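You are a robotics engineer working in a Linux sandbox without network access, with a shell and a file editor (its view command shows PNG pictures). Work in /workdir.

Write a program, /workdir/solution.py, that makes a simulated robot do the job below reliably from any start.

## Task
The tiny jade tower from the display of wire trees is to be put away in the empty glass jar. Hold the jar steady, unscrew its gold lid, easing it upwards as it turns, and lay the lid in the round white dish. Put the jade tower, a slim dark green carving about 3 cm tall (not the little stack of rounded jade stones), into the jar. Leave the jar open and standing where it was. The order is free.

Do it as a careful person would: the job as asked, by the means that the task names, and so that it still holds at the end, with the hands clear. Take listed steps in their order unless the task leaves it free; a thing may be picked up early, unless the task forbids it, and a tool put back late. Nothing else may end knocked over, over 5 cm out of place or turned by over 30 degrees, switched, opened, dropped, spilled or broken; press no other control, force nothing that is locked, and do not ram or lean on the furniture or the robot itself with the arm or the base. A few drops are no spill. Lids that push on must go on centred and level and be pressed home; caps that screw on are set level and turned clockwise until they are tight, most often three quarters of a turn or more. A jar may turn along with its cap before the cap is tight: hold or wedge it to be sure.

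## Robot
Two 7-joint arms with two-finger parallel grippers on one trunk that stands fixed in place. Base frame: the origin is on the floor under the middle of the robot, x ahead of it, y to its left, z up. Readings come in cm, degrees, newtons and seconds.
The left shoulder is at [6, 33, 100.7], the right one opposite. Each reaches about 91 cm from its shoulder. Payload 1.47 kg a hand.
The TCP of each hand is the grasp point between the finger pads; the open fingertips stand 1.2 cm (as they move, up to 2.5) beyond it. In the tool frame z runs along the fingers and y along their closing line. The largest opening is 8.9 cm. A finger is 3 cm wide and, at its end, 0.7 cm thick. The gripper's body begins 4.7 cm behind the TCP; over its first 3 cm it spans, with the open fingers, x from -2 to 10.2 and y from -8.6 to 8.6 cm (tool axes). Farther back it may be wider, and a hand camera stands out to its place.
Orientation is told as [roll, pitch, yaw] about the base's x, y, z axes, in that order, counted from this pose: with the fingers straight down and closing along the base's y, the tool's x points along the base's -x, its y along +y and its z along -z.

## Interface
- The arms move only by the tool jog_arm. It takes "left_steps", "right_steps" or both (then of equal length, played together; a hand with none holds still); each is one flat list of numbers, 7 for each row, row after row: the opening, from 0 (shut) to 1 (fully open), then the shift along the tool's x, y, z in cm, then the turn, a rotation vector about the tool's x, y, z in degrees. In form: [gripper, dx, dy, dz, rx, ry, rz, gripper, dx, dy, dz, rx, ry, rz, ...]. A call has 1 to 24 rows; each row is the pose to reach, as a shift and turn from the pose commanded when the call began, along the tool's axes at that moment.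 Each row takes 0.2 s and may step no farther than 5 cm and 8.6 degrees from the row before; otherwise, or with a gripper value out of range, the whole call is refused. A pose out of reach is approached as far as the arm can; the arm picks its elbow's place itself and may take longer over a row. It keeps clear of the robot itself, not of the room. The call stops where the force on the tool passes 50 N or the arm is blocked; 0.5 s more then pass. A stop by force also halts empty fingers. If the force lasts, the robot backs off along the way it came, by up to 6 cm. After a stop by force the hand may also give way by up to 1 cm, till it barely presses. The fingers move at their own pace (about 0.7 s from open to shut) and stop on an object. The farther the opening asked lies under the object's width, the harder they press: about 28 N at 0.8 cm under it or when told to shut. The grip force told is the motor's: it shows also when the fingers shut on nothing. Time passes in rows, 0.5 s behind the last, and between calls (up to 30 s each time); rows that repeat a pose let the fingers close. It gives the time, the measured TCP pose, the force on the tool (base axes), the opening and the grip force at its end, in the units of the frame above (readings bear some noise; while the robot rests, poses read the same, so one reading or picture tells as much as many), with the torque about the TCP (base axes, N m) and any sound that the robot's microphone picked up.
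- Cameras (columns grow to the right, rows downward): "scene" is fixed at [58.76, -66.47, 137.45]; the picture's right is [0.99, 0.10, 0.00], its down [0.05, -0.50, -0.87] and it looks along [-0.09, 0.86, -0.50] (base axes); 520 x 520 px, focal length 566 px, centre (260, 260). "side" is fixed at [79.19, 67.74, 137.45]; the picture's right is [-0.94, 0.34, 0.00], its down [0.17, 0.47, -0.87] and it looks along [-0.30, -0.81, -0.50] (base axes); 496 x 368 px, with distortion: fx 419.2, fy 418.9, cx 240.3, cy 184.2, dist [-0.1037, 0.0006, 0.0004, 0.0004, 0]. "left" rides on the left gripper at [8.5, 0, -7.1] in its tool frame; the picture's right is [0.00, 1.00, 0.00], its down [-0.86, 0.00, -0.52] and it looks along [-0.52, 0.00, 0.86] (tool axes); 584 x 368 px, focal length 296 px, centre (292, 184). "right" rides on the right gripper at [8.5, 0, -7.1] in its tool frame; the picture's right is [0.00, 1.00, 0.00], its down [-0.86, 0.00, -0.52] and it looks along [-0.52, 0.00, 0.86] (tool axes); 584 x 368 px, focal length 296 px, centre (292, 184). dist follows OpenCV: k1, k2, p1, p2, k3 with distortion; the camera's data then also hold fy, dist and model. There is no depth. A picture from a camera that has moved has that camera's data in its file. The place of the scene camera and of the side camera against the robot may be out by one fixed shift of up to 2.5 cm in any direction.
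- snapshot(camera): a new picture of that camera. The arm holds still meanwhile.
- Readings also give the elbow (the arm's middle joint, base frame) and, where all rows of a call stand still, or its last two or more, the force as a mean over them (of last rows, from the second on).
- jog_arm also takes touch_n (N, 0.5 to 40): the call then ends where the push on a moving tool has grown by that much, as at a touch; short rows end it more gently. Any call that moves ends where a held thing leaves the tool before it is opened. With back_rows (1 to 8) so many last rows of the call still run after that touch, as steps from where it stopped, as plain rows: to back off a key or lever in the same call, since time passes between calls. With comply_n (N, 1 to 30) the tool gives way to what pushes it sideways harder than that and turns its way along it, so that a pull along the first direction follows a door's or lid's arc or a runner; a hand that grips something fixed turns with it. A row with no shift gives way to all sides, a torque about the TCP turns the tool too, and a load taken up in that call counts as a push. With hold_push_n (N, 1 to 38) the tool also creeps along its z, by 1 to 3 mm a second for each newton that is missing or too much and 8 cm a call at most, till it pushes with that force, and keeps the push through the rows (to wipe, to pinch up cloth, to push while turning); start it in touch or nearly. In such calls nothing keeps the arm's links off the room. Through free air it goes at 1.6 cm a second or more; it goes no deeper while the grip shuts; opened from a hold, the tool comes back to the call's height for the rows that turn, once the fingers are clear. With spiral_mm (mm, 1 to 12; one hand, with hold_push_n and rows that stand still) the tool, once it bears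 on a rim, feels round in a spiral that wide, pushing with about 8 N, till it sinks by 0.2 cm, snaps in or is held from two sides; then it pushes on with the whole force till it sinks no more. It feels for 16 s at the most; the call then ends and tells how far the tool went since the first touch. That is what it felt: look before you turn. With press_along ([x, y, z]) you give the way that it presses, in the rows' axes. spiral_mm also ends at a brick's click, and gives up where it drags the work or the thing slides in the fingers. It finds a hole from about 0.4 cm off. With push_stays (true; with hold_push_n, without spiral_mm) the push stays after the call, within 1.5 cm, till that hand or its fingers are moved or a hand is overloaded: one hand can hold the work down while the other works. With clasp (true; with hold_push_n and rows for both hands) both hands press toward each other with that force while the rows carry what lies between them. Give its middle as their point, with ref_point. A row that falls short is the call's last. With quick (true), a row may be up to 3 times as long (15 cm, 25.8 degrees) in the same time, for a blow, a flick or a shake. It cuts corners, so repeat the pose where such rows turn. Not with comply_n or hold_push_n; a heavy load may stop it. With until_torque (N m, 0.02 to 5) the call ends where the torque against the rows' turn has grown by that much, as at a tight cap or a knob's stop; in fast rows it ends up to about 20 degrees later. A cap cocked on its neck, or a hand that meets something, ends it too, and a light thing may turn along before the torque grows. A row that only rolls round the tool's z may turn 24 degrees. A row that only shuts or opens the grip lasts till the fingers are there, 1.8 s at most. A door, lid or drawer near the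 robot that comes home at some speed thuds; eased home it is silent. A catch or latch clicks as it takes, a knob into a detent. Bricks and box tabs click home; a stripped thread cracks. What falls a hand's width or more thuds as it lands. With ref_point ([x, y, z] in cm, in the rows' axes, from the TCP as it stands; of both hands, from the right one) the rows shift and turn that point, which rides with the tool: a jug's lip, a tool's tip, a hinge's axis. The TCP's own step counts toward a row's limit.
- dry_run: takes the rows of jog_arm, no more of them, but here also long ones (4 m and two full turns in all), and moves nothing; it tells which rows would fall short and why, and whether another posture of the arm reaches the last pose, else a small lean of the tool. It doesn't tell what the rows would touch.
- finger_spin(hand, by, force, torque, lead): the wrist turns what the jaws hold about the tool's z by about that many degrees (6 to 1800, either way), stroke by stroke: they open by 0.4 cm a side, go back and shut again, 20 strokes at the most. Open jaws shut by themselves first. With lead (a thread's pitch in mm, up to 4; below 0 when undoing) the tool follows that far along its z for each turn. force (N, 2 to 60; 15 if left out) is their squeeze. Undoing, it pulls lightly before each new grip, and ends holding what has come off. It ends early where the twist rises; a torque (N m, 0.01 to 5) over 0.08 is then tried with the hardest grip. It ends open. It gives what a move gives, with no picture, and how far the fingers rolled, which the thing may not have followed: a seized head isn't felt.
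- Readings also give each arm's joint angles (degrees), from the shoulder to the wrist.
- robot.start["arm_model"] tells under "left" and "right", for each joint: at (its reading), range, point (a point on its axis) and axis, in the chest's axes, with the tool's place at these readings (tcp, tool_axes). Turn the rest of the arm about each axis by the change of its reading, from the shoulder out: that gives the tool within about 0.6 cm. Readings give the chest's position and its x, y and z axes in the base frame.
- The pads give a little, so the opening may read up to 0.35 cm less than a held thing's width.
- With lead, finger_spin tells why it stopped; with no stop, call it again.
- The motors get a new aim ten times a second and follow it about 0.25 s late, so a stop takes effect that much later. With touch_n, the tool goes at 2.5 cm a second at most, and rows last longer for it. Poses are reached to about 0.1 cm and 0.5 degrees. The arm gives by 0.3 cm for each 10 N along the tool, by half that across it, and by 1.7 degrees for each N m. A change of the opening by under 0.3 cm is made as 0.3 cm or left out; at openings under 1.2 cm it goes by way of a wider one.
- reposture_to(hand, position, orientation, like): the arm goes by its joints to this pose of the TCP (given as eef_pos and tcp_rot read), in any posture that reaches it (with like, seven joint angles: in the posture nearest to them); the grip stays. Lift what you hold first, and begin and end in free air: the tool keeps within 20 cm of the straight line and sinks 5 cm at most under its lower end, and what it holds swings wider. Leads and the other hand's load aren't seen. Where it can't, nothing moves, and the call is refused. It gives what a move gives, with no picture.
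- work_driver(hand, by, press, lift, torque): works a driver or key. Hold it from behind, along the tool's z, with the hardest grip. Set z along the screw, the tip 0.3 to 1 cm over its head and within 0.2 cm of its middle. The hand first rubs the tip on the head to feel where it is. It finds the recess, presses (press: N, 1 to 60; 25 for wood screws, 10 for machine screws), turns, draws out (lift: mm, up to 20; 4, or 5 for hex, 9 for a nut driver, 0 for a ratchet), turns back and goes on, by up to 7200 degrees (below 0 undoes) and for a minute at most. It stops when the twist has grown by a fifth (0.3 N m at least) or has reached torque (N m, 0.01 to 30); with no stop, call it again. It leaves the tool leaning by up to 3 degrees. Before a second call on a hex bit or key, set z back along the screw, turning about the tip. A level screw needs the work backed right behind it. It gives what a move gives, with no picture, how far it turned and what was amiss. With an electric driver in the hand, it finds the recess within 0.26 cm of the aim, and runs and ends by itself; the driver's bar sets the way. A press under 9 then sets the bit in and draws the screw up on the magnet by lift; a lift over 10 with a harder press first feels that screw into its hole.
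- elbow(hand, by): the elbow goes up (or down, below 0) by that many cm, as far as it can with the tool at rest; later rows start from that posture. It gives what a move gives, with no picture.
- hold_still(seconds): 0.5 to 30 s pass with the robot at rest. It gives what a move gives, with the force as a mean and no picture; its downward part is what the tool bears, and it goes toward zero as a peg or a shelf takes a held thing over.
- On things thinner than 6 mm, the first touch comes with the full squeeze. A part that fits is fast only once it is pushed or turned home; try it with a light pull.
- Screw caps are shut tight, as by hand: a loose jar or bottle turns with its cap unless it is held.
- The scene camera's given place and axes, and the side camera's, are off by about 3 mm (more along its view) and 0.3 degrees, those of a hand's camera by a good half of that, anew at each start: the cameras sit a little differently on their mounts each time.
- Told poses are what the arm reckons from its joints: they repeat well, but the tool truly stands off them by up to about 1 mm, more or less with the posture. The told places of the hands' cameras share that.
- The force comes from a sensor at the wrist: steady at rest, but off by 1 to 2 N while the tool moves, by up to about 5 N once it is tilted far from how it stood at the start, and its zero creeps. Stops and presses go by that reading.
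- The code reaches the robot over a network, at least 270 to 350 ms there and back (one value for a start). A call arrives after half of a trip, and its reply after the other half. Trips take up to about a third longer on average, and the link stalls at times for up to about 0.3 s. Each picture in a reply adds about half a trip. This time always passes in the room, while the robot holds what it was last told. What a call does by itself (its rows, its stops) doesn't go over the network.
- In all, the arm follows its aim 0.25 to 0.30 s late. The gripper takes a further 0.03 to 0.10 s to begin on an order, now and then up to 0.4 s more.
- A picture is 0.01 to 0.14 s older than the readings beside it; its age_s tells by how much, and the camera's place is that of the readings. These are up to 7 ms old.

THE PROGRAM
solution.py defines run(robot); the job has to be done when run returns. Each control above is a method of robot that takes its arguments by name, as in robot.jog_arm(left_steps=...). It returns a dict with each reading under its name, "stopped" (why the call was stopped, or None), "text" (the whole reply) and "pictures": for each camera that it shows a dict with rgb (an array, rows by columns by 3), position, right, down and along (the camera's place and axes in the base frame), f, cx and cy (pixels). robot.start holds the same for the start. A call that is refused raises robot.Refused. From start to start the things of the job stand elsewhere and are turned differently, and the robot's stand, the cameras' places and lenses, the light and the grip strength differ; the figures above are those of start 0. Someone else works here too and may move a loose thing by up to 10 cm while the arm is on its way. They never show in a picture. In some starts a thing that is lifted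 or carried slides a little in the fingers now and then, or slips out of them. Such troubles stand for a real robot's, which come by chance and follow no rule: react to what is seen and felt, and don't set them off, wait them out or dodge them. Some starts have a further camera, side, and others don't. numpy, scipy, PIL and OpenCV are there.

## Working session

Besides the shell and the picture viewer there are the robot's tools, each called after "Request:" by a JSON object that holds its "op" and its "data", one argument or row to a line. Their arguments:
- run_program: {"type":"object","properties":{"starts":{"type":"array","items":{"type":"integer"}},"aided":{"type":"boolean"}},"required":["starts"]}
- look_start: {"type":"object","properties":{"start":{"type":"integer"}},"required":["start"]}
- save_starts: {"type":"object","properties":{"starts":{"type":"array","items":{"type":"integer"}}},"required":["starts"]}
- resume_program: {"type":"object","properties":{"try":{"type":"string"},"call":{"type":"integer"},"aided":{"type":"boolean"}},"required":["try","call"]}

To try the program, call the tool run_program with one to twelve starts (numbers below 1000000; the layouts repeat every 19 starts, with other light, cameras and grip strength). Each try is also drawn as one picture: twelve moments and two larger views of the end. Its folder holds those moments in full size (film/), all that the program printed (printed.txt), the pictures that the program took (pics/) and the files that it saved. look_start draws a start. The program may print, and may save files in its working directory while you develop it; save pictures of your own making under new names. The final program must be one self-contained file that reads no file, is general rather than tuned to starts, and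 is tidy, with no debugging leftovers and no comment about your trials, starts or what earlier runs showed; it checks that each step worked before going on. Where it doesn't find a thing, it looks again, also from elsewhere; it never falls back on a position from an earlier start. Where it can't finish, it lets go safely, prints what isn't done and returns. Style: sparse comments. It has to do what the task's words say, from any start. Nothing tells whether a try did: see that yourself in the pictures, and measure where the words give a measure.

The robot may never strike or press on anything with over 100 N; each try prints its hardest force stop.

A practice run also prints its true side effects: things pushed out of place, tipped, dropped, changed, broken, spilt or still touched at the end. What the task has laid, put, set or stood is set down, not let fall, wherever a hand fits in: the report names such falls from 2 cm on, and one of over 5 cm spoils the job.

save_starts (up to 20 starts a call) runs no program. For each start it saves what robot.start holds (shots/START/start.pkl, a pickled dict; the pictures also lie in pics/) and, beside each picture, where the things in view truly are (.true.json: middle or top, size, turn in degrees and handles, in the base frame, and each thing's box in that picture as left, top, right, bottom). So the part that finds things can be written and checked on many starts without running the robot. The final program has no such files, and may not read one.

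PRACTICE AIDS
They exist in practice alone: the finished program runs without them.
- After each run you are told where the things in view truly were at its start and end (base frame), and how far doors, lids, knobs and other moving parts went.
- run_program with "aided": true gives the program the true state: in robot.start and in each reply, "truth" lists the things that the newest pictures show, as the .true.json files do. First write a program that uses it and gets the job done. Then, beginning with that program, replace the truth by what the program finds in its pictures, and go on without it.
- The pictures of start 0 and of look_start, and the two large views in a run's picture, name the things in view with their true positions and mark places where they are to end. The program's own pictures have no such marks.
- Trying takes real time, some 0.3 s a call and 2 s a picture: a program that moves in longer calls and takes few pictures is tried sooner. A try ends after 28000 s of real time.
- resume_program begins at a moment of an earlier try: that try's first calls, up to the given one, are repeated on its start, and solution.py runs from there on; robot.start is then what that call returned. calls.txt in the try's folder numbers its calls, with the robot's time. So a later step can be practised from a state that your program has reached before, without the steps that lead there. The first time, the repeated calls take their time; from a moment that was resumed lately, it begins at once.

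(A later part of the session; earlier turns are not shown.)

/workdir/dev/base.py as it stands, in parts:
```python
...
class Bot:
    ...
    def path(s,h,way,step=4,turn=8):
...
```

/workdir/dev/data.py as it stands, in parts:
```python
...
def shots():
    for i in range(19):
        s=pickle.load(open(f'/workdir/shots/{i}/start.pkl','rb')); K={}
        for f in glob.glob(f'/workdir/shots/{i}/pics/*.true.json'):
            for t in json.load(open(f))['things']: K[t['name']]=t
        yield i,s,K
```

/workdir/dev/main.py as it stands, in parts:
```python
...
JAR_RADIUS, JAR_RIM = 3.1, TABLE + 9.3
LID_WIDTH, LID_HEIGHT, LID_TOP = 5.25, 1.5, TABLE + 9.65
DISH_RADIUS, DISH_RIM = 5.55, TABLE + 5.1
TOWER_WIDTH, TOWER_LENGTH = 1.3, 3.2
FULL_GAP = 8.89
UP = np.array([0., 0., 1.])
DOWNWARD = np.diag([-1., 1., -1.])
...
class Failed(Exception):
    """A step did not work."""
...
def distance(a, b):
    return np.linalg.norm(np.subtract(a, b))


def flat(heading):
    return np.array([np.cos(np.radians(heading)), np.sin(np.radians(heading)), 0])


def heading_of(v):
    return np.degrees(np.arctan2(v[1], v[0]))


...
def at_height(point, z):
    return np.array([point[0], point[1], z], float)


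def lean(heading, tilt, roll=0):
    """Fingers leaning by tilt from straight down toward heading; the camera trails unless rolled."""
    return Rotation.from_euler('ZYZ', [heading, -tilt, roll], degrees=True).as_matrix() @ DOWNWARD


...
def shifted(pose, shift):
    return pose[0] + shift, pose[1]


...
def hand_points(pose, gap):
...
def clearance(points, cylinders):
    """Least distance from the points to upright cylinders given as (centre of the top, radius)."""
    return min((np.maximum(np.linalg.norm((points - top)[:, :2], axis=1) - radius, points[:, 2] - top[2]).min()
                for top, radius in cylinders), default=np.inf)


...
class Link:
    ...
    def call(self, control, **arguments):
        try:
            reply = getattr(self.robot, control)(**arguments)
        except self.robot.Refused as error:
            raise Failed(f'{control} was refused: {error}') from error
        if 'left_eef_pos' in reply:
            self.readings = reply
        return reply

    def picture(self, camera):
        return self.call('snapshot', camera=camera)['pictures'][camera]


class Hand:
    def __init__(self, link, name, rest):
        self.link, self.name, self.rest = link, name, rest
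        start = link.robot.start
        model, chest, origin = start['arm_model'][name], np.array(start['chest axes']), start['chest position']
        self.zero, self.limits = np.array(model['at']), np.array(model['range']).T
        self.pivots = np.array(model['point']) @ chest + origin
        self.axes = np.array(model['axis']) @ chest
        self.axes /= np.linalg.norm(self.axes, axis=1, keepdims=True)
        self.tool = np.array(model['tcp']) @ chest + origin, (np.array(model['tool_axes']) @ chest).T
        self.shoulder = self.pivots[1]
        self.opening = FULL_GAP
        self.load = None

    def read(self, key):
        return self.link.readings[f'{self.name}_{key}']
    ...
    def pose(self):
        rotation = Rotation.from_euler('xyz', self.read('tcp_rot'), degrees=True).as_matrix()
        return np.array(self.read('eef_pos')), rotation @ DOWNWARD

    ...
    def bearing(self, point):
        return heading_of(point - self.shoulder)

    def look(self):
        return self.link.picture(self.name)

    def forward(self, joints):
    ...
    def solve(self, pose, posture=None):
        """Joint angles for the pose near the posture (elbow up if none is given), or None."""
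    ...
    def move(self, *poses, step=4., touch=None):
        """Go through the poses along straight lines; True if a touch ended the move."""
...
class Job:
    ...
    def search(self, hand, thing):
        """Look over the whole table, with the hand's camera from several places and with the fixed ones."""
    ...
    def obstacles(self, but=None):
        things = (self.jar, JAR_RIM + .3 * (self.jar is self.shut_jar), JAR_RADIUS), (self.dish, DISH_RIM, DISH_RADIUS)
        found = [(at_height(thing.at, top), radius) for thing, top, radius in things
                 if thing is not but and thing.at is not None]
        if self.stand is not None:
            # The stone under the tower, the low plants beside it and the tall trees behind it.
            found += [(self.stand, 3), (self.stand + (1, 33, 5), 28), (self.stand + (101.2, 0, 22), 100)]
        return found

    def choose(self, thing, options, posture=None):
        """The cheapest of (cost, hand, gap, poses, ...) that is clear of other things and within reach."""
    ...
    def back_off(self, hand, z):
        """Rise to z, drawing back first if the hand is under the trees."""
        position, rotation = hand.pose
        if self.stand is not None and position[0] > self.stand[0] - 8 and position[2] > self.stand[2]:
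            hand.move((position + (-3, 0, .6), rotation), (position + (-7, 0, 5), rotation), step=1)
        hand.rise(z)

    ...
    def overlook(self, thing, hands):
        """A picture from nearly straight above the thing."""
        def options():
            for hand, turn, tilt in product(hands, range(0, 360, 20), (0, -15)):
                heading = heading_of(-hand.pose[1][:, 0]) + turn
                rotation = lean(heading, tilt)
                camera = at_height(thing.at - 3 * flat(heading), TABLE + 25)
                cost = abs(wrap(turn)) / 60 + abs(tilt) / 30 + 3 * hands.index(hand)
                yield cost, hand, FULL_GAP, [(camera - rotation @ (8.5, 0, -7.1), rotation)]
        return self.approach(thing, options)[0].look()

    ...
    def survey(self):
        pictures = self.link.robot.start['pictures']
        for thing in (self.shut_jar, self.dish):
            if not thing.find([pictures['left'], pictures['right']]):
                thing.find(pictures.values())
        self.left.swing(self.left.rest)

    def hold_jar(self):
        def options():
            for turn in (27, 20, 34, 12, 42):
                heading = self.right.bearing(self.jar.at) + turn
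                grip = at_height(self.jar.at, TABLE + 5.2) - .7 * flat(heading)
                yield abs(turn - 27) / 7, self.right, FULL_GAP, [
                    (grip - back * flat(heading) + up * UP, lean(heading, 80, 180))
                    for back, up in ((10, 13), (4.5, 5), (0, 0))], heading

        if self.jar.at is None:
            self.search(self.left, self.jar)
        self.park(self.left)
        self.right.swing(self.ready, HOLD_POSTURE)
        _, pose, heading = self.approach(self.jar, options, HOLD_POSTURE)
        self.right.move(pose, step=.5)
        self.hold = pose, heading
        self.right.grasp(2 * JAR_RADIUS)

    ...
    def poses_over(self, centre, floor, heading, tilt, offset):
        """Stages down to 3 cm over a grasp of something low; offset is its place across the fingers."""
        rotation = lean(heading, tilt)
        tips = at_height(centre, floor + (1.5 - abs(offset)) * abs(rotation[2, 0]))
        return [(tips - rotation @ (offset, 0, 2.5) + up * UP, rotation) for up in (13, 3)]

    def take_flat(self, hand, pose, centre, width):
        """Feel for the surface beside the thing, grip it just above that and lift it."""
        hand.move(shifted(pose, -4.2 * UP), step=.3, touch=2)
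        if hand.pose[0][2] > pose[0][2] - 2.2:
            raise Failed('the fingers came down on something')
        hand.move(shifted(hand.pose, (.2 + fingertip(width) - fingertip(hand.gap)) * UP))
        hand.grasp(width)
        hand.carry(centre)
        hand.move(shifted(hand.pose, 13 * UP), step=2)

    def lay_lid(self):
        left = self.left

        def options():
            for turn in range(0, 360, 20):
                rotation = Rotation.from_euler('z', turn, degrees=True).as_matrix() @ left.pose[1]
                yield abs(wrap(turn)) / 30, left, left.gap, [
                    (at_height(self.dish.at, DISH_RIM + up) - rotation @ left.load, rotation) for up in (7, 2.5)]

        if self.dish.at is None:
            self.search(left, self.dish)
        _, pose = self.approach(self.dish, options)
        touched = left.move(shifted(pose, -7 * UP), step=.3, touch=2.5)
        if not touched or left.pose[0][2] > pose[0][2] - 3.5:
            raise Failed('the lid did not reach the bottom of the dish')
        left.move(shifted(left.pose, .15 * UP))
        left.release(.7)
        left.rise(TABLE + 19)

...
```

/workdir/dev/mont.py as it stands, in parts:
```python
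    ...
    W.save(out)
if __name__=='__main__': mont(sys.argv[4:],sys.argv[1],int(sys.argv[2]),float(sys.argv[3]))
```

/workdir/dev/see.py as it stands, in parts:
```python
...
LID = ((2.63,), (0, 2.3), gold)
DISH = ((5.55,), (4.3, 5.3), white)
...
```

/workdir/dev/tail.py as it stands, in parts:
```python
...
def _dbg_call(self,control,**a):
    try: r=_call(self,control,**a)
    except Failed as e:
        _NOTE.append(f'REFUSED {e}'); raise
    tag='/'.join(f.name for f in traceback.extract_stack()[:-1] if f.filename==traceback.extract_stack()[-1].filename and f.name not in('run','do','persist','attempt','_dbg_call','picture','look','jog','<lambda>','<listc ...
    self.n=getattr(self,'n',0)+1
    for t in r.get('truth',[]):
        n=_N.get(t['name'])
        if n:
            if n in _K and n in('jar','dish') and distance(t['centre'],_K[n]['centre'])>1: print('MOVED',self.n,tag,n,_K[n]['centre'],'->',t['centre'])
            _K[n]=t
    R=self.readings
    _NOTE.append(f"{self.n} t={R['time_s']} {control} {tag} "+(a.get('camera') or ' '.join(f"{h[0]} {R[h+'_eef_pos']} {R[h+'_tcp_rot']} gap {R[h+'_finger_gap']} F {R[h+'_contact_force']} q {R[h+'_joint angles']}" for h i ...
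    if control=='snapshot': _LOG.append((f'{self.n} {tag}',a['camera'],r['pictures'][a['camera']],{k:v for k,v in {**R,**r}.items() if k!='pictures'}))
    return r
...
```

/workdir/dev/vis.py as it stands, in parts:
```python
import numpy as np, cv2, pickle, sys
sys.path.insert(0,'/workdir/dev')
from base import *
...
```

```bash
cd /workdir && python3 - <<'E'
s=open('dev/main.py').read()
def rep(a,b,n=1):
    global s
    assert s.count(a)==n,(a,s.count(a)); s=s.replace(a,b)
rep('''    """Least distance from the points to upright cylinders given as (centre of the top, radius)."""
    return min((np.maximum(np.linalg.norm((points - top)[:, :2], axis=1) - radius, points[:, 2] - top[2]).min()
                for top, radius in cylinders), default=np.inf)
''','''    """Least distance from the points to upright cylinders given as (centre of the top, radius, height)."""
    least = np.inf
    for top, radius, height in cylinders:
        x, y, z = (points - top).T
        least = min(least, np.maximum.reduce([np.hypot(x, y) - radius, z, -height - z]).min())
    return least
''')
rep('''        things = (self.jar, JAR_RIM + .3 * (self.jar is self.shut_jar), JAR_RADIUS), (self.dish, DISH_RIM, DISH_RADIUS)
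        found = [(at_height(thing.at, top), radius) for thing, top, radius in things
                 if thing is not but and thing.at is not None]
        if self.stand is not None:
            # The stone under the tower, the low plants beside it and the tall trees behind it.
            found += [(self.stand, 3), (self.stand + (1, 33, 5), 28), (self.stand + (101.2, 0, 22), 100)]
        return found
''','''        things = (self.jar, JAR_RIM, JAR_RADIUS), (self.dish, DISH_RIM, DISH_RADIUS)
        found = [(at_height(thing.at, top), radius, 10) for thing, top, radius in things
                 if thing is not but and thing.at is not None]
        if self.stand is not None:
            found += [(self.stand + offset, radius, height) for offset, radius, height in DISPLAY]
        return found
''')
rep('''FULL_GAP = 8.89
''','''# Keep-out cylinders round the tower's foot: its stone, the round of wood, crowns, trunks and a row of low plants.
DISPLAY = [((0, 0, 0), 3, 10), ((2.7, -2.1, -3.2), 7.7, 10), ((201, 0, 22), 200, 17), ((203.5, 0, 5), 200, 15),
           *(((-1, y, 5), 4.5, 15) for y in range(9, 70, 6))]
FULL_GAP = 8.89
''')
rep('''        if self.stand is not None and position[0] > self.stand[0] - 8 and position[2] > self.stand[2]:''',
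    '''        if self.stand is not None and distance(position, self.stand + 4 * UP) < 6:''')
rep('''        """Stages down to 3 cm over a grasp of something low; offset is its place across the fingers."""''',
    '''        """Stages down to just over the floor round a low thing; offset is its place across the fingers."""''')
rep("for up in (13, 3)]","for up in (13, 4, .7)]")
rep('''        hand.move(shifted(pose, -4.2 * UP), step=.3, touch=2)
        if hand.pose[0][2] > pose[0][2] - 2.2:
            raise Failed('the fingers came down on something')
''','''        hand.move(pose, shifted(pose, -1.6 * UP), step=.2, touch=2)
''')
rep('''        return self.link.picture(self.name)
''','''        self.view = self.link.picture(self.name)
        return self.view
''')
rep('''        self.load = None

    def read''','''        self.load = self.view = None

    def read''')
rep("return self.approach(thing, options)[0].look()","return self.approach(thing, options)[0].view")
rep('''        if self.jar.at is None:
            self.search(self.left, self.jar)
''','''        for thing in (self.jar, self.dish):
            if thing.at is None:
                self.search(self.left, thing)
''')
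rep('''        if self.dish.at is None:
            self.search(left, self.dish)
''','')
open('dev/main.py','w').write(s)
E
cat > dev/plan_test.py <<'E'
import sys,time; sys.path.insert(0,'/workdir/dev')
from main import *; import main; from data import shots,JAR,LID,DISH,TOW
np.set_printoptions(precision=1,suppress=True,linewidth=200)
class Rb: pass
class Stop(Exception): pass
def plan(job,f,*a):
    out=[]
    def approach(thing,options,posture=None):
        t=time.time()
        try:
            hand,gap,poses,*m=job.choose(thing,options(),posture); R=poses[-1][1]
            q=hand.solve(poses[-1],posture)
            room=clearance(np.vstack([hand_points(p,gap) for p in poses]),job.obstacles(thing))
            out.append(f"{hand.name[0]} h{heading_of(-R[:,0]) if posture is None else m[0]-hand.bearing(thing.at):.0f} t{np.degrees(np.arccos(-R[2,2])):.0f} j7 {q[6]:.0f} room {min(room,9):.1f} {time.time()-t:.1f}s")
        except Failed as e: out.append('NONE')
        raise Stop
    job.approach=approach
    try: f(*a)
    except Stop: pass
    return out[0]
def setup(s,K):
    r=Rb(); r.start=s; j=Job(r)
    j.jar.at=at_height(K[JAR]['centre'],LID_TOP); j.dish.at=at_height(K[DISH]['centre'],DISH_RIM)
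    j.park=lambda h:None; j.right.swing=lambda *a:None
    return j
def put(j,h,pose,gap):
    j.link.readings={**j.link.readings,h+'_eef_pos':pose[0],h+'_tcp_rot':Rotation.from_matrix(pose[1]@DOWNWARD).as_euler('xyz',degrees=True),h+'_finger_gap':gap}
if __name__=='__main__':
  for i,s,K in shots():
    t0=time.time(); j=setup(s,K); jar=j.jar.at; dish=j.dish.at; j.survey.__func__
    j.left.swing=lambda *a:None; j.jar.at=j.dish.at=None; j.survey(); e=[distance(j.jar.at,jar),distance(j.dish.at,dish)]; ts=time.time()-t0; j.jar.at,j.dish.at=jar,dish
    o=[plan(j,j.hold_jar)]
    h=j.right.bearing(jar)+27; first=lean(h+145,0); inward=-flat(j.left.bearing(jar))
    o.append('slide %d'%next(k for k in range(9) if j.left.solve((at_height(jar+k*inward,94.7),first)) is not None)); o.append(str(j.left.solve((at_height(jar+8*inward,99.7),first)) is not None))
    put(j,'left',(at_height(jar,91.5),lean(h+215,0)),5.2); j.left.load=np.array([0,0,1.85]); o.append(plan(j,j.lay_lid)); j.left.load=None
    o.append(plan(j,j.lid_in_dish))
    j.tower.at=np.array(K[TOW]['centre']); j.tower.axis=UP; j.stand=j.tower.at-1.6*UP; o.append(plan(j,j.pick_tower))
    put(j,'right',(np.array([68,-5,93.]),lean(0,33)),1.27); j.right.load=np.array([.2,0,2.5]); o.append(plan(j,j.drop_tower,j.right))
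    put(j,'right',(np.array([68,-5,93.]),lean(j.right.bearing(jar)-20,33)),1.27);put(j,'left',j.left.rest,8.9); o.append(plan(j,j.tower_in_jar,[j.right,j.left]))
    print(i,jar[:2],np.array(e),'%.1fs'%ts,' | '.join(o))
  print(j.right.limits)
E
python3 dev/plan_test.py
```

```text
0 [61.3 -8.2] [0.  0.1] 0.3s r h27 t80 j7 -160 room 9.0 0.0s | slide 0 | True | l h-94 t0 j7 101 room 9.0 0.0s | l h-134 t0 j7 66 room 9.0 0.0s | r h-0 t33 j7 -144 room 0.5 0.0s | r h4 t33 j7 -130 room 9.0 0.1s | r h4 t0 j7 -162 room 5.5 0.0s
1 [46.9 26.9] [0.4 0. ] 0.3s r h27 t80 j7 -155 room 9.0 0.0s | slide 0 | True | l h-62 t0 j7 104 room 9.0 0.0s | l h-102 t0 j7 70 room 9.0 0.0s | r h-0 t33 j7 -144 room 0.5 0.0s | r h36 t33 j7 -144 room 9.0 0.1s | r h-84 t0 j7 -43 room 9.0 0.2s
2 [52.4 19.7] [0.6 0.3] 0.3s r h27 t80 j7 -156 room 9.0 0.0s | slide 0 | True | l h-69 t0 j7 102 room 9.0 0.0s | l h-89 t0 j7 88 room 9.0 0.0s | r h-0 t33 j7 -149 room 0.5 0.0s | r h29 t33 j7 -142 room 9.0 0.1s | r h-51 t0 j7 -84 room 9.0 0.1s
3 [53.1  0.9] [0.6 0. ] 0.6s r h27 t80 j7 -163 room 9.0 0.0s | slide 0 | True | l h-82 t0 j7 106 room 9.0 0.0s | l h-142 t0 j7 50 room 9.0 0.0s | r h-0 t33 j7 -149 room 0.5 0.0s | r h16 t33 j7 -126 room 9.0 0.1s | r h16 t0 j7 -162 room 9.0 0.0s
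4 [56.3 12.3] [0.6 0.6] 0.3s r h27 t80 j7 -157 room 9.0 0.0s | slide 0 | True | l h-76 t0 j7 105 room 9.0 0.0s | l h-76 t0 j7 112 room 9.0 0.0s | r h-0 t33 j7 -144 room 0.5 0.0s | r h22 t33 j7 -139 room 9.0 0.1s | r h122 t0 j7 104 room 9.0 0.1s
5 [40.4 27.3] [0.4 0.3] 0.3s r h27 t80 j7 -158 room 9.0 0.0s | slide 0 | True | l h-58 t0 j7 104 room 9.0 0.0s | l h-58 t0 j7 111 room 9.0 0.0s | r h-0 t33 j7 -140 room 0.5 0.0s | r h40 t33 j7 -141 room 9.0 0.1s | r h-40 t0 j7 -85 room 9.0 0.1s
6 [65.6  2.4] [0.4 0.3] 0.3s r h27 t80 j7 -155 room 9.0 0.0s | slide 0 | True | l h-87 t0 j7 103 room 9.0 0.0s | l h-87 t0 j7 110 room 9.0 0.0s | r h-0 t33 j7 -144 room 0.5 0.0s | r h11 t33 j7 -141 room 4.4 0.0s | r h131 t0 j7 85 room 5.9 0.1s
7 [41.3 14.8] [0.3 0.5] 0.3s r h27 t80 j7 -165 room 9.0 0.0s | slide 0 | True | l h-64 t0 j7 115 room 9.0 0.0s | l h-84 t0 j7 102 room 9.0 0.0s | r h-0 t33 j7 -144 room 0.5 0.0s | r h34 t33 j7 -128 room 9.0 0.1s | r h34 t0 j7 -162 room 9.0 0.0s
8 [55.  11.2] [0.2 0.4] 0.3s r h27 t80 j7 -159 room 9.0 0.0s | slide 0 | True | l h-76 t0 j7 94 room 9.0 0.0s | l h-136 t0 j7 38 room 9.0 0.0s | r h-0 t33 j7 -149 room 0.5 0.0s | r h22 t33 j7 -137 room 9.0 0.1s | r h-18 t0 j7 -124 room 9.0 0.1s
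9 [58.3 25.1] [0.6 0.2] 0.3s r h27 t80 j7 -148 room 9.0 0.0s | slide 0 | True | l h-70 t0 j7 94 room 9.0 0.0s | l h-70 t0 j7 100 room 9.0 0.0s | r h-0 t33 j7 -140 room 0.5 0.0s | r h28 t33 j7 -148 room 9.0 0.1s | r h-132 t15 j7 -0 room 9.0 0.3s
10 [41.3 21.5] [0.3 0.3] 0.3s r h27 t80 j7 -162 room 9.0 0.0s | slide 0 | True | l h-61 t0 j7 104 room 9.0 0.0s | l h-61 t0 j7 111 room 9.0 0.0s | r h-0 t33 j7 -149 room 0.5 0.0s | r h37 t33 j7 -136 room 9.0 0.0s | r h17 tnan j7 -143 room 9.0 0.1s
11 [53.2 -2.6] [0.4 0.1] 0.3s r h27 t80 j7 -164 room 9.0 0.0s | slide 0 | True | l h-85 t0 j7 76 room 9.0 0.0s | l h-85 t0 j7 84 room 9.0 0.0s | r h-0 t33 j7 -144 room 0.5 0.0s | r h13 t33 j7 -125 room 9.0 0.0s | r h13 t0 j7 -162 room 9.0 0.0s
12 [43.   2.5] [0.3 0.3] 0.3s r h27 t80 j7 -168 room 9.0 0.0s | slide 0 | True | l h-74 t0 j7 85 room 9.0 0.0s | l h-74 t0 j7 92 room 9.0 0.0s | r h-0 t33 j7 -144 room 0.5 0.0s | r h24 t33 j7 -123 room 9.0 0.0s | r h24 t0 j7 -162 room 9.0 0.0s
13 [63.6 15.6] [0.3 0.2] 0.3s r h27 t80 j7 -150 room 7.1 0.0s | slide 0 | True | l h-78 t0 j7 109 room 8.4 0.0s | l h-78 t0 j7 115 room 7.4 0.0s | r h-0 t33 j7 -145 room 0.5 0.0s | r h20 t33 j7 -146 room 9.0 0.0s | r h-140 t15 j7 0 room 9.0 0.2s
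14 [55.6 -3.5] [0.3 0.7] 0.6s r h27 t80 j7 -163 room 9.0 0.0s | slide 0 | True | l h-87 t0 j7 65 room 9.0 0.0s | l h-87 t0 j7 72 room 9.0 0.0s | r h-0 t33 j7 -140 room 0.5 0.0s | r h11 t33 j7 -126 room 9.0 0.1s | r h11 t0 j7 -162 room 9.0 0.0s
15 [50.9 11.4] [0.2 0.4] 0.3s r h27 t80 j7 -161 room 9.0 0.0s | slide 0 | True | l h-73 t0 j7 109 room 9.0 0.0s | l h-133 t0 j7 54 room 9.0 0.0s | r h-0 t33 j7 -144 room 0.5 0.0s | r h25 t33 j7 -133 room 9.0 0.0s | r h25 t0 j7 -162 room 9.0 0.0s
16 [54.5 12.5] [0.2 0.2] 0.3s r h27 t80 j7 -159 room 9.0 0.0s | slide 0 | True | l h-75 t0 j7 112 room 7.2 0.0s | l h-135 t0 j7 57 room 7.4 0.0s | r h-0 t33 j7 -145 room 0.5 0.0s | r h23 t33 j7 -138 room 8.0 0.1s | r h-17 t0 j7 -124 room 9.0 0.1s
17 [43.5  8.3] [0.1 0.2] 0.3s r h27 t80 j7 -166 room 9.0 0.0s | slide 0 | True | l h-70 t0 j7 88 room 9.0 0.0s | l h-70 t0 j7 94 room 9.0 0.0s | r h-0 t33 j7 -140 room 0.5 0.0s | r h28 t33 j7 -124 room 9.0 0.1s | r h28 t0 j7 -162 room 9.0 0.0s
18 [ 47.6 -13.1] [0.2 0.3] 0.3s r h34 t80 j7 -168 room 9.0 0.1s | slide 0 | True | l h-92 t0 j7 95 room 9.0 0.0s | l h-92 t0 j7 103 room 9.0 0.0s | r h-0 t33 j7 -149 room 0.5 0.0s | r h6 t33 j7 -128 room 9.0 0.1s | r h6 t0 j7 -162 room 9.0 0.0s
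[[-175. -116. -175.   -3. -175.  -95. -175.]
 [ 175.  118.  175.  181.  175.  178.  175.]]/workdir/dev/plan_test.py:14: RuntimeWarning: invalid value encountered in arccos
  out.append(f"{hand.name[0]} h{heading_of(-R[:,0]) if posture is None else m[0]-hand.bearing(thing.at):.0f} t{np.degrees(np.arccos(-R[2,2])):.0f} j7 {q[6]:.0f} room {min(room,9):.1f} {time.time()-t:.1f}s")
```

```bash
cd /workdir && cat dev/main.py dev/tail.py > solution.py; python3 -c "import solution"
```

```text
(no output)
```

Request:
{"op": "run_program", "data": {
  "starts": [1,7,18],
  "aided": true
}}

```text
start 1: the program ran to its end; ended at 152 s after 80 calls; force stops 0; side effects: none; picture: runs/010_start1/film.png
truly, at the start (base frame, cm): empty bead jar middle [46.9, 26.9, 82.6], turned -99.0 degrees; bead dish middle [56.5, 45.0, 80.6], turned -114.0 degrees; jade carving middle [77.0, -5.8, 85.4], turned -90.0 degrees; lid of the empty bead jar middle [46.9, 26.9, 86.9], turned -99.0 degrees; trailing bead plant middle [75.3, 55.3, 83.7], turned -90.0 degrees
truly, at the end (base frame, cm): empty bead jar middle [46.9, 27.0, 82.6], turned -99.0 degrees; bead dish middle [56.4, 45.0, 80.6], turned -114.0 degrees; jade carving middle [46.9, 26.9, 80.0], turned -56.0 degrees; lid of the empty bead jar middle [56.4, 44.9, 79.4], turned -179.0 degrees; trailing bead plant middle [75.3, 55.3, 83.7], turned -90.0 degrees; flat copper tree middle [75.8, 43.9, 82.1], turned -90.0 degrees; lacy copper tree middle [80.1, 66.1, 84.6], turned -90.0 degrees; white pitted pebble middle [76.8, -5.9, 82.2], turned -90.0 degrees; coiled wire willow middle [79.7, -7.9, 90.3], turned -90.0 degrees; mixed chip tree middle [86.0, 53.3, 84.3], turned -90.0 degrees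; little copper tree middle [76.1, 34.6, 82.0], turned -90.0 degrees; bead lavender pot middle [75.7, 2.3, 83.3], turned -90.0 degrees
Done: the lid is in the dish and the tower in the jar.

start 7: the program ran to its end; ended at 149 s after 79 calls; force stops 0; side effects: none; picture: runs/010_start7/film.png
truly, at the start (base frame, cm): empty bead jar middle [41.3, 14.8, 82.6], turned 112.0 degrees; bead dish middle [55.6, 33.2, 80.6], turned -49.0 degrees; jade carving middle [77.0, -5.8, 85.4], turned -90.0 degrees; lid of the empty bead jar middle [41.3, 14.8, 86.9], turned 112.0 degrees
truly, at the end (base frame, cm): empty bead jar middle [41.4, 14.9, 82.6], turned 112.0 degrees; bead dish middle [55.6, 33.2, 80.6], turned -50.0 degrees; jade carving middle [41.1, 14.5, 79.0], turned -57.0 degrees; lid of the empty bead jar middle [55.6, 33.3, 79.4], turned 36.0 degrees; trailing bead plant middle [75.3, 55.3, 83.7], turned -90.0 degrees; flat copper tree middle [75.8, 43.9, 82.1], turned -90.0 degrees; white pitted pebble middle [76.8, -5.9, 82.2], turned -90.0 degrees; lacy copper tree middle [80.1, 66.1, 84.6], turned -90.0 degrees; coiled wire willow middle [79.7, -7.9, 90.3], turned -90.0 degrees; mixed chip tree middle [86.0, 53.3, 84.3], turned -90.0 degrees; little copper tree middle [76.1, 34.6, 82.0], turned -90.0 degrees; bead lavender pot middle [75.7, 2.3, 83.3], turned -90.0 degrees
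Done: the lid is in the dish and the tower in the jar.

start 18: the program ran to its end; ended at 154 s after 80 calls; force stops 0; side effects: none; picture: runs/010_start18/film.png
truly, at the start (base frame, cm): empty bead jar middle [47.6, -13.1, 82.6], turned -150.0 degrees; bead dish middle [45.4, 27.8, 80.6], turned 141.0 degrees; jade carving middle [77.0, -10.8, 85.4], turned -90.0 degrees; lid of the empty bead jar middle [47.6, -13.1, 86.9], turned -150.0 degrees
truly, at the end (base frame, cm): empty bead jar middle [47.6, -13.0, 82.6], turned -150.0 degrees; bead dish middle [45.6, 27.8, 80.6], turned 142.0 degrees; jade carving middle [46.5, -11.9, 80.0], turned -87.0 degrees; trailing bead plant middle [75.3, 50.3, 83.7], turned -90.0 degrees; lid of the empty bead jar middle [45.6, 27.8, 79.4], turned 130.0 degrees; white pitted pebble middle [76.8, -10.9, 82.2], turned -90.0 degrees; lacy copper tree middle [80.1, 61.1, 84.6], turned -90.0 degrees; flat copper tree middle [75.8, 38.9, 82.1], turned -90.0 degrees; coiled wire willow middle [79.7, -12.9, 90.3], turned -90.0 degrees; bead lavender pot middle [75.7, -2.7, 83.3], turned -90.0 degrees; mixed chip tree middle [86.0, 48.3, 84.3], turned -90.0 degrees
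Done: the lid is in the dish and the tower in the jar.
```

```bash
cd /workdir && sed -e 's/ q \[[^]]*\]//' -e 's/jar=.*//' -e 's/dish=.*//' -e 's/put_lid_away\///; s/put_tower_away\///' runs/010_start18/notes.txt | cut -c1-190
```

```text
      match: jar 0.85 [ 47.55 -12.9   87.65]
      match: jar 0.69 [ 47.55 -13.15  87.65]
      match: dish 0.93 [45.15 28.   83.1 ]
      match: dish 0.29 [ 75.95 -15.75  83.1 ]
1 t=5.2 reposture_to survey/swing l [47.98, 56.0, 106.0] [0.1, -0.3, -94.8] gap 8.87 F [0.1, 0.3, -0.1] 
2 t=9.1 reposture_to hold_jar/swing r [47.97, -2.03, 102.96] [0.2, 79.9, -118.8] gap 8.87 F [0.0, -0.1, 0.2] 
3 t=12.1 jog_arm hold_jar/approach/travel/move r [42.29, -22.06, 96.21] [0.5, 80.0, -119.8] gap 8.87 F [-0.2, -0.3, 0.0] 
4 t=12.1 snapshot hold_jar/approach right  
      match: jar 0.82 [ 47.65 -12.8   87.65]
5 t=18.2 jog_arm hold_jar/approach/move r [44.97, -17.27, 88.26] [0.5, 80.0, -119.9] gap 8.87 F [-0.2, 0.0, 0.0] 
6 t=18.2 snapshot hold_jar/approach right  
      match: jar 0.80 [ 47.7  -12.75  87.65]
7 t=22.4 jog_arm hold_jar/approach/move r [47.27, -13.37, 83.18] [-0.8, 80.1, -120.9] gap 8.87 F [-0.3, -0.1, 0.2] 
8 t=22.4 snapshot hold_jar/approach right  
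      match: jar 0.61 [ 47.75 -12.8   87.65]
9 t=24.0 jog_arm hold_jar/move r [47.37, -13.44, 83.18] [-0.8, 80.0, -120.8] gap 8.87 F [-0.1, -0.2, 0.1] 
10 t=25.8 jog_arm hold_jar/grasp/set_fingers r [47.4, -13.46, 83.18] [-0.7, 80.0, -120.8] gap 6.16 F [-0.2, -0.1, 0.3] 
11 t=29.9 jog_arm unscrew/travel/move l [42.23, -6.89, 99.37] [-0.5, 0.1, -155.4] gap 7.2 F [0.4, -0.1, 0.2] 
12 t=32.2 jog_arm unscrew/move l [47.75, -12.73, 94.85] [0.1, -0.1, -155.2] gap 7.2 F [-0.1, 0.1, -0.1] 
13 t=32.2 snapshot unscrew left  
      match: jar 0.84 [ 47.8  -13.3   87.65]
14 t=36.0 jog_arm unscrew/move l [47.56, -13.15, 88.63] [0.1, -0.1, -155.2] gap 7.2 F [0.3, 0.2, 0.2] 
15 t=38.5 jog_arm unscrew/grasp/set_fingers l [47.57, -13.12, 88.7] [0.0, -0.1, -155.2] gap 5.21 F [0.2, 2.3, 2.2] 
16 t=40.8 jog_arm unscrew l [47.6, -13.16, 88.77] [0.0, -0.1, -84.8] gap 5.21 F [0.5, 1.0, 2.4] 
17 t=42.7 jog_arm unscrew l [47.57, -13.11, 88.78] [0.0, -0.1, -84.9] gap 5.21 F [0.8, 0.6, -1.1] stopped in row 5 (left hand): the force on the tool changed by as much as was asked; the com
18 t=43.8 jog_arm unscrew/move l [47.62, -13.2, 88.79] [-0.1, 0.0, -84.9] gap 5.21 F [-0.3, 2.3, -0.2] 
19 t=45.3 jog_arm unscrew/release/set_fingers l [47.59, -13.28, 88.81] [-0.1, 0.0, -84.9] gap 6.4 F [0.0, -0.1, -0.1] 
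20 t=48.2 jog_arm unscrew/move l [47.51, -13.14, 88.79] [0.0, 0.2, -155.5] gap 6.4 F [0.2, -0.1, -0.2] 
21 t=49.8 jog_arm unscrew/grasp/set_fingers l [47.51, -13.11, 88.83] [-0.1, 0.2, -155.4] gap 5.21 F [-0.3, 0.9, 0.4] 
22 t=52.1 jog_arm unscrew l [47.57, -13.1, 88.93] [0.2, 0.0, -85.1] gap 5.21 F [1.3, -0.7, -0.4] 
23 t=53.8 jog_arm unscrew l [47.57, -13.09, 89.05] [0.2, 0.0, -85.2] gap 5.21 F [0.5, -0.2, -1.4] stopped in row 4 (left hand): the force on the tool changed by as much as was asked; the com
24 t=54.9 jog_arm unscrew/move l [47.57, -13.09, 89.0] [0.2, 0.0, -85.2] gap 5.21 F [0.1, 0.4, 0.7] 
25 t=56.4 jog_arm unscrew/release/set_fingers l [47.59, -13.07, 88.89] [0.2, 0.0, -85.2] gap 6.4 F [0.1, 0.5, -0.4] 
26 t=59.4 jog_arm unscrew/move l [47.48, -13.15, 89.01] [-0.1, 0.1, -155.0] gap 6.4 F [-0.3, -0.1, -0.4] 
27 t=61.1 jog_arm unscrew/grasp/set_fingers l [47.47, -13.14, 89.01] [-0.3, 0.1, -154.9] gap 5.24 F [-1.4, 2.4, 1.1] 
28 t=63.3 jog_arm unscrew l [47.54, -13.15, 89.12] [-0.1, 0.0, -85.0] gap 5.24 F [1.3, 1.8, 0.2] 
29 t=65.0 jog_arm unscrew l [47.56, -13.15, 89.27] [0.0, 0.0, -85.1] gap 5.24 F [0.7, 0.6, -1.1] stopped in row 4 (left hand): the force on the tool changed by as much as was asked; the comm
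30 t=66.1 jog_arm unscrew/move l [47.52, -13.18, 89.12] [0.0, 0.0, -85.0] gap 5.24 F [1.3, 0.9, 1.3] 
31 t=67.7 jog_arm unscrew/release/set_fingers l [47.51, -13.17, 89.07] [0.0, 0.0, -85.0] gap 6.44 F [0.4, 0.2, -0.2] 
32 t=70.6 jog_arm unscrew/move l [47.5, -13.2, 89.14] [0.1, 0.2, -155.1] gap 6.44 F [0.0, -0.1, 0.0] 
33 t=72.1 jog_arm unscrew/grasp/set_fingers l [47.47, -13.15, 89.15] [-0.2, 0.2, -155.0] gap 5.24 F [-1.3, 2.4, 1.0] 
34 t=74.3 jog_arm unscrew l [47.52, -13.15, 89.28] [0.1, 0.1, -85.0] gap 5.24 F [0.7, 0.7, 0.3] 
35 t=76.8 jog_arm unscrew l [47.49, -13.21, 90.46] [0.0, 0.1, -85.2] gap 5.24 F [0.0, 0.2, -0.1] 
36 t=78.1 jog_arm unscrew/move l [47.56, -13.14, 92.05] [-0.1, 0.0, -85.2] gap 5.24 F [0.3, 0.0, 0.0] 
37 t=81.2 jog_arm lay_lid/approach/travel/move l [45.01, 27.98, 91.8] [-0.1, 0.0, -85.2] gap 5.24 F [-0.2, -0.4, -0.3] 
38 t=81.2 snapshot lay_lid/approach left  
      match: dish 0.64 [45.65 27.85 83.1 ]
39 t=84.4 jog_arm lay_lid/approach/move l [45.65, 27.84, 87.43] [-0.2, 0.0, -85.2] gap 5.24 F [0.2, 0.5, -0.3] 
40 t=84.4 snapshot lay_lid/approach left  
      match: dish 0.49 [45.65 27.85 83.1 ]
41 t=90.1 jog_arm lay_lid/move l [45.81, 27.83, 82.03] [0.2, 0.0, -85.1] gap 5.24 F [-0.7, 0.1, 1.2] stopped in row 21 (left hand): the force on the tool changed by as much as was asked; the
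42 t=91.1 jog_arm lay_lid/move l [45.73, 27.91, 82.13] [0.1, 0.0, -85.1] gap 5.24 F [0.0, 0.1, -0.3] 
43 t=92.7 jog_arm lay_lid/release/set_fingers l [45.74, 27.9, 82.13] [0.1, 0.0, -85.1] gap 5.87 F [-0.3, 0.1, 0.1] 
44 t=94.3 jog_arm lay_lid/rise/move l [45.7, 27.82, 97.06] [0.3, 0.0, -85.1] gap 5.97 F [0.1, 0.0, 0.0] 
45 t=95.7 jog_arm lid_in_dish/overlook/approach/travel/move l [46.21, 22.38, 95.88] [-0.2, 0.0, -85.1] gap 8.87 F [0.5, 0.3, -0.4] 
46 t=95.7 snapshot lid_in_dish/overlook/approach left  
      match: dish 0.66 [45.85 27.95 83.1 ]
      match: lid 0.80 [45.8  27.95 80.2 ]
47 t=97.3 jog_arm withdraw/back_off/rise/move l [46.12, 22.39, 96.99] [-0.2, -0.1, -85.2] gap 8.87 F [0.1, 0.0, -0.1] 
48 t=100.2 jog_arm withdraw/park/travel/move l [48.07, 56.05, 106.03] [0.0, -0.3, -95.3] gap 8.87 F [0.1, -0.1, -0.2] 
49 t=101.7 jog_arm withdraw/release_jar/set_fingers r [47.36, -13.32, 83.41] [1.2, 80.4, -118.9] gap 8.87 F [-0.2, -0.3, 0.1] 
50 t=103.8 jog_arm withdraw/release_jar/move r [42.37, -22.08, 96.25] [-1.2, 79.9, -121.3] gap 8.87 F [-0.1, -0.4, 0.3] 
51 t=106.6 jog_arm withdraw/park/move r [48.03, -2.08, 102.87] [0.4, 80.1, -118.8] gap 8.87 F [-0.2, -0.4, 0.3] 
52 t=111.1 reposture_to withdraw/park/swing r [45.97, -19.98, 105.97] [0.3, -15.1, -5.0] gap 8.87 F [0.0, -0.3, 0.3] 
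53 t=113.7 jog_arm find_tower/views_of/travel/move r [62.1, -12.17, 101.02] [-0.2, -20.1, 8.5] gap 8.87 F [0.1, -0.3, 0.3] 
54 t=113.7 snapshot find_tower/views_of right  
      find: False None None
55 t=116.8 jog_arm find_tower/views_of/travel/move r [61.96, -0.18, 100.89] [-0.2, -19.7, -7.5] gap 8.87 F [0.0, -0.5, 0.4] 
56 t=116.8 snapshot find_tower/views_of right  
      find: True [ 76.92 -10.81  85.19] [0. 0. 1.]
57 t=120.0 jog_arm find_tower/views_of/travel/move r [67.47, -15.77, 97.2] [-0.1, -19.9, 3.6] gap 8.87 F [0.1, -0.4, 0.3] 
58 t=120.0 snapshot find_tower/views_of right  
59 t=121.9 jog_arm find_tower/views_of/travel/move r [68.54, -4.29, 97.19] [0.1, -20.0, -13.2] gap 8.87 F [0.8, -0.6, 0.5] 
60 t=121.9 snapshot find_tower/views_of right  
      find: True [ 76.87 -10.77  85.21] [0. 0. 1.]
61 t=124.2 jog_arm pick_tower/approach/travel/move r [68.66, -10.68, 91.44] [-0.1, -33.2, 0.6] gap 2.96 F [0.0, -0.7, 0.0] 
62 t=124.2 snapshot pick_tower/approach right  
      sight: True
63 t=127.6 jog_arm pick_tower/approach/move r [72.17, -10.76, 88.1] [0.0, -33.2, 0.0] gap 2.96 F [0.0, -0.3, 0.3] 
64 t=127.6 snapshot pick_tower/approach right  
      sight: True
65 t=131.3 jog_arm pick_tower/approach/move r [75.68, -10.82, 87.46] [0.3, -32.8, -0.1] gap 2.96 F [0.0, -0.4, 0.2] 
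66 t=131.3 snapshot pick_tower/approach right  
      sight: True
67 t=133.5 jog_arm pick_tower/grasp/set_fingers r [75.68, -10.82, 87.45] [0.3, -32.8, -0.1] gap 1.27 F [0.0, -0.3, 0.2] 
68 t=134.6 jog_arm pick_tower/move r [75.84, -10.83, 88.05] [-0.1, -33.2, 0.1] gap 1.27 F [0.1, -0.3, -0.2] 
69 t=137.5 jog_arm pick_tower/back_off/move r [68.76, -10.69, 93.02] [-0.1, -33.1, 0.1] gap 1.27 F [0.2, -0.4, 0.1] 
70 t=138.5 jog_arm pick_tower/back_off/rise/move r [68.78, -10.73, 93.32] [-0.1, -33.2, 0.1] gap 1.27 F [0.2, -0.3, 0.0] 
71 t=140.7 jog_arm drop_tower/approach/travel/move r [46.31, -13.25, 95.35] [-0.1, -32.7, 5.4] gap 1.27 F [0.2, -0.3, 0.4] 
72 t=140.7 snapshot drop_tower/approach right  
      match: open jar 0.64 [ 47.39 -13.    86.  ]
73 t=143.4 jog_arm drop_tower/approach/move r [46.22, -13.11, 92.44] [0.0, -32.7, 5.4] gap 1.27 F [0.3, -0.3, 0.3] 
74 t=143.4 snapshot drop_tower/approach right  
      match: open jar 0.62 [ 47.24 -13.05  86.  ]
75 t=146.7 jog_arm drop_tower/move r [46.08, -13.13, 89.84] [0.1, -33.1, 5.8] gap 1.27 F [0.4, -0.3, 0.3] 
76 t=148.1 jog_arm drop_tower/release/set_fingers r [46.09, -13.13, 89.86] [0.1, -33.2, 5.8] gap 1.77 F [0.2, -0.4, 0.9] 
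77 t=149.5 jog_arm drop_tower/rise/move r [45.98, -13.09, 96.33] [0.2, -33.1, 5.8] gap 1.77 F [-0.1, -0.3, 0.0] 
78 t=151.6 jog_arm tower_in_jar/overlook/approach/travel/move r [52.86, -12.55, 95.82] [-0.1, -0.1, 5.5] gap 8.87 F [0.2, -0.1, 0.2] 
79 t=151.6 snapshot tower_in_jar/overlook/approach right  
      match: open jar 0.78 [ 47.39 -13.    86.  ]
      area 1.95
80 t=153.8 jog_arm withdraw/park/travel/move r [45.89, -20.02, 106.04] [0.0, -15.1, -4.9] gap 8.87 F [0.2, -0.4, 0.1] 
```

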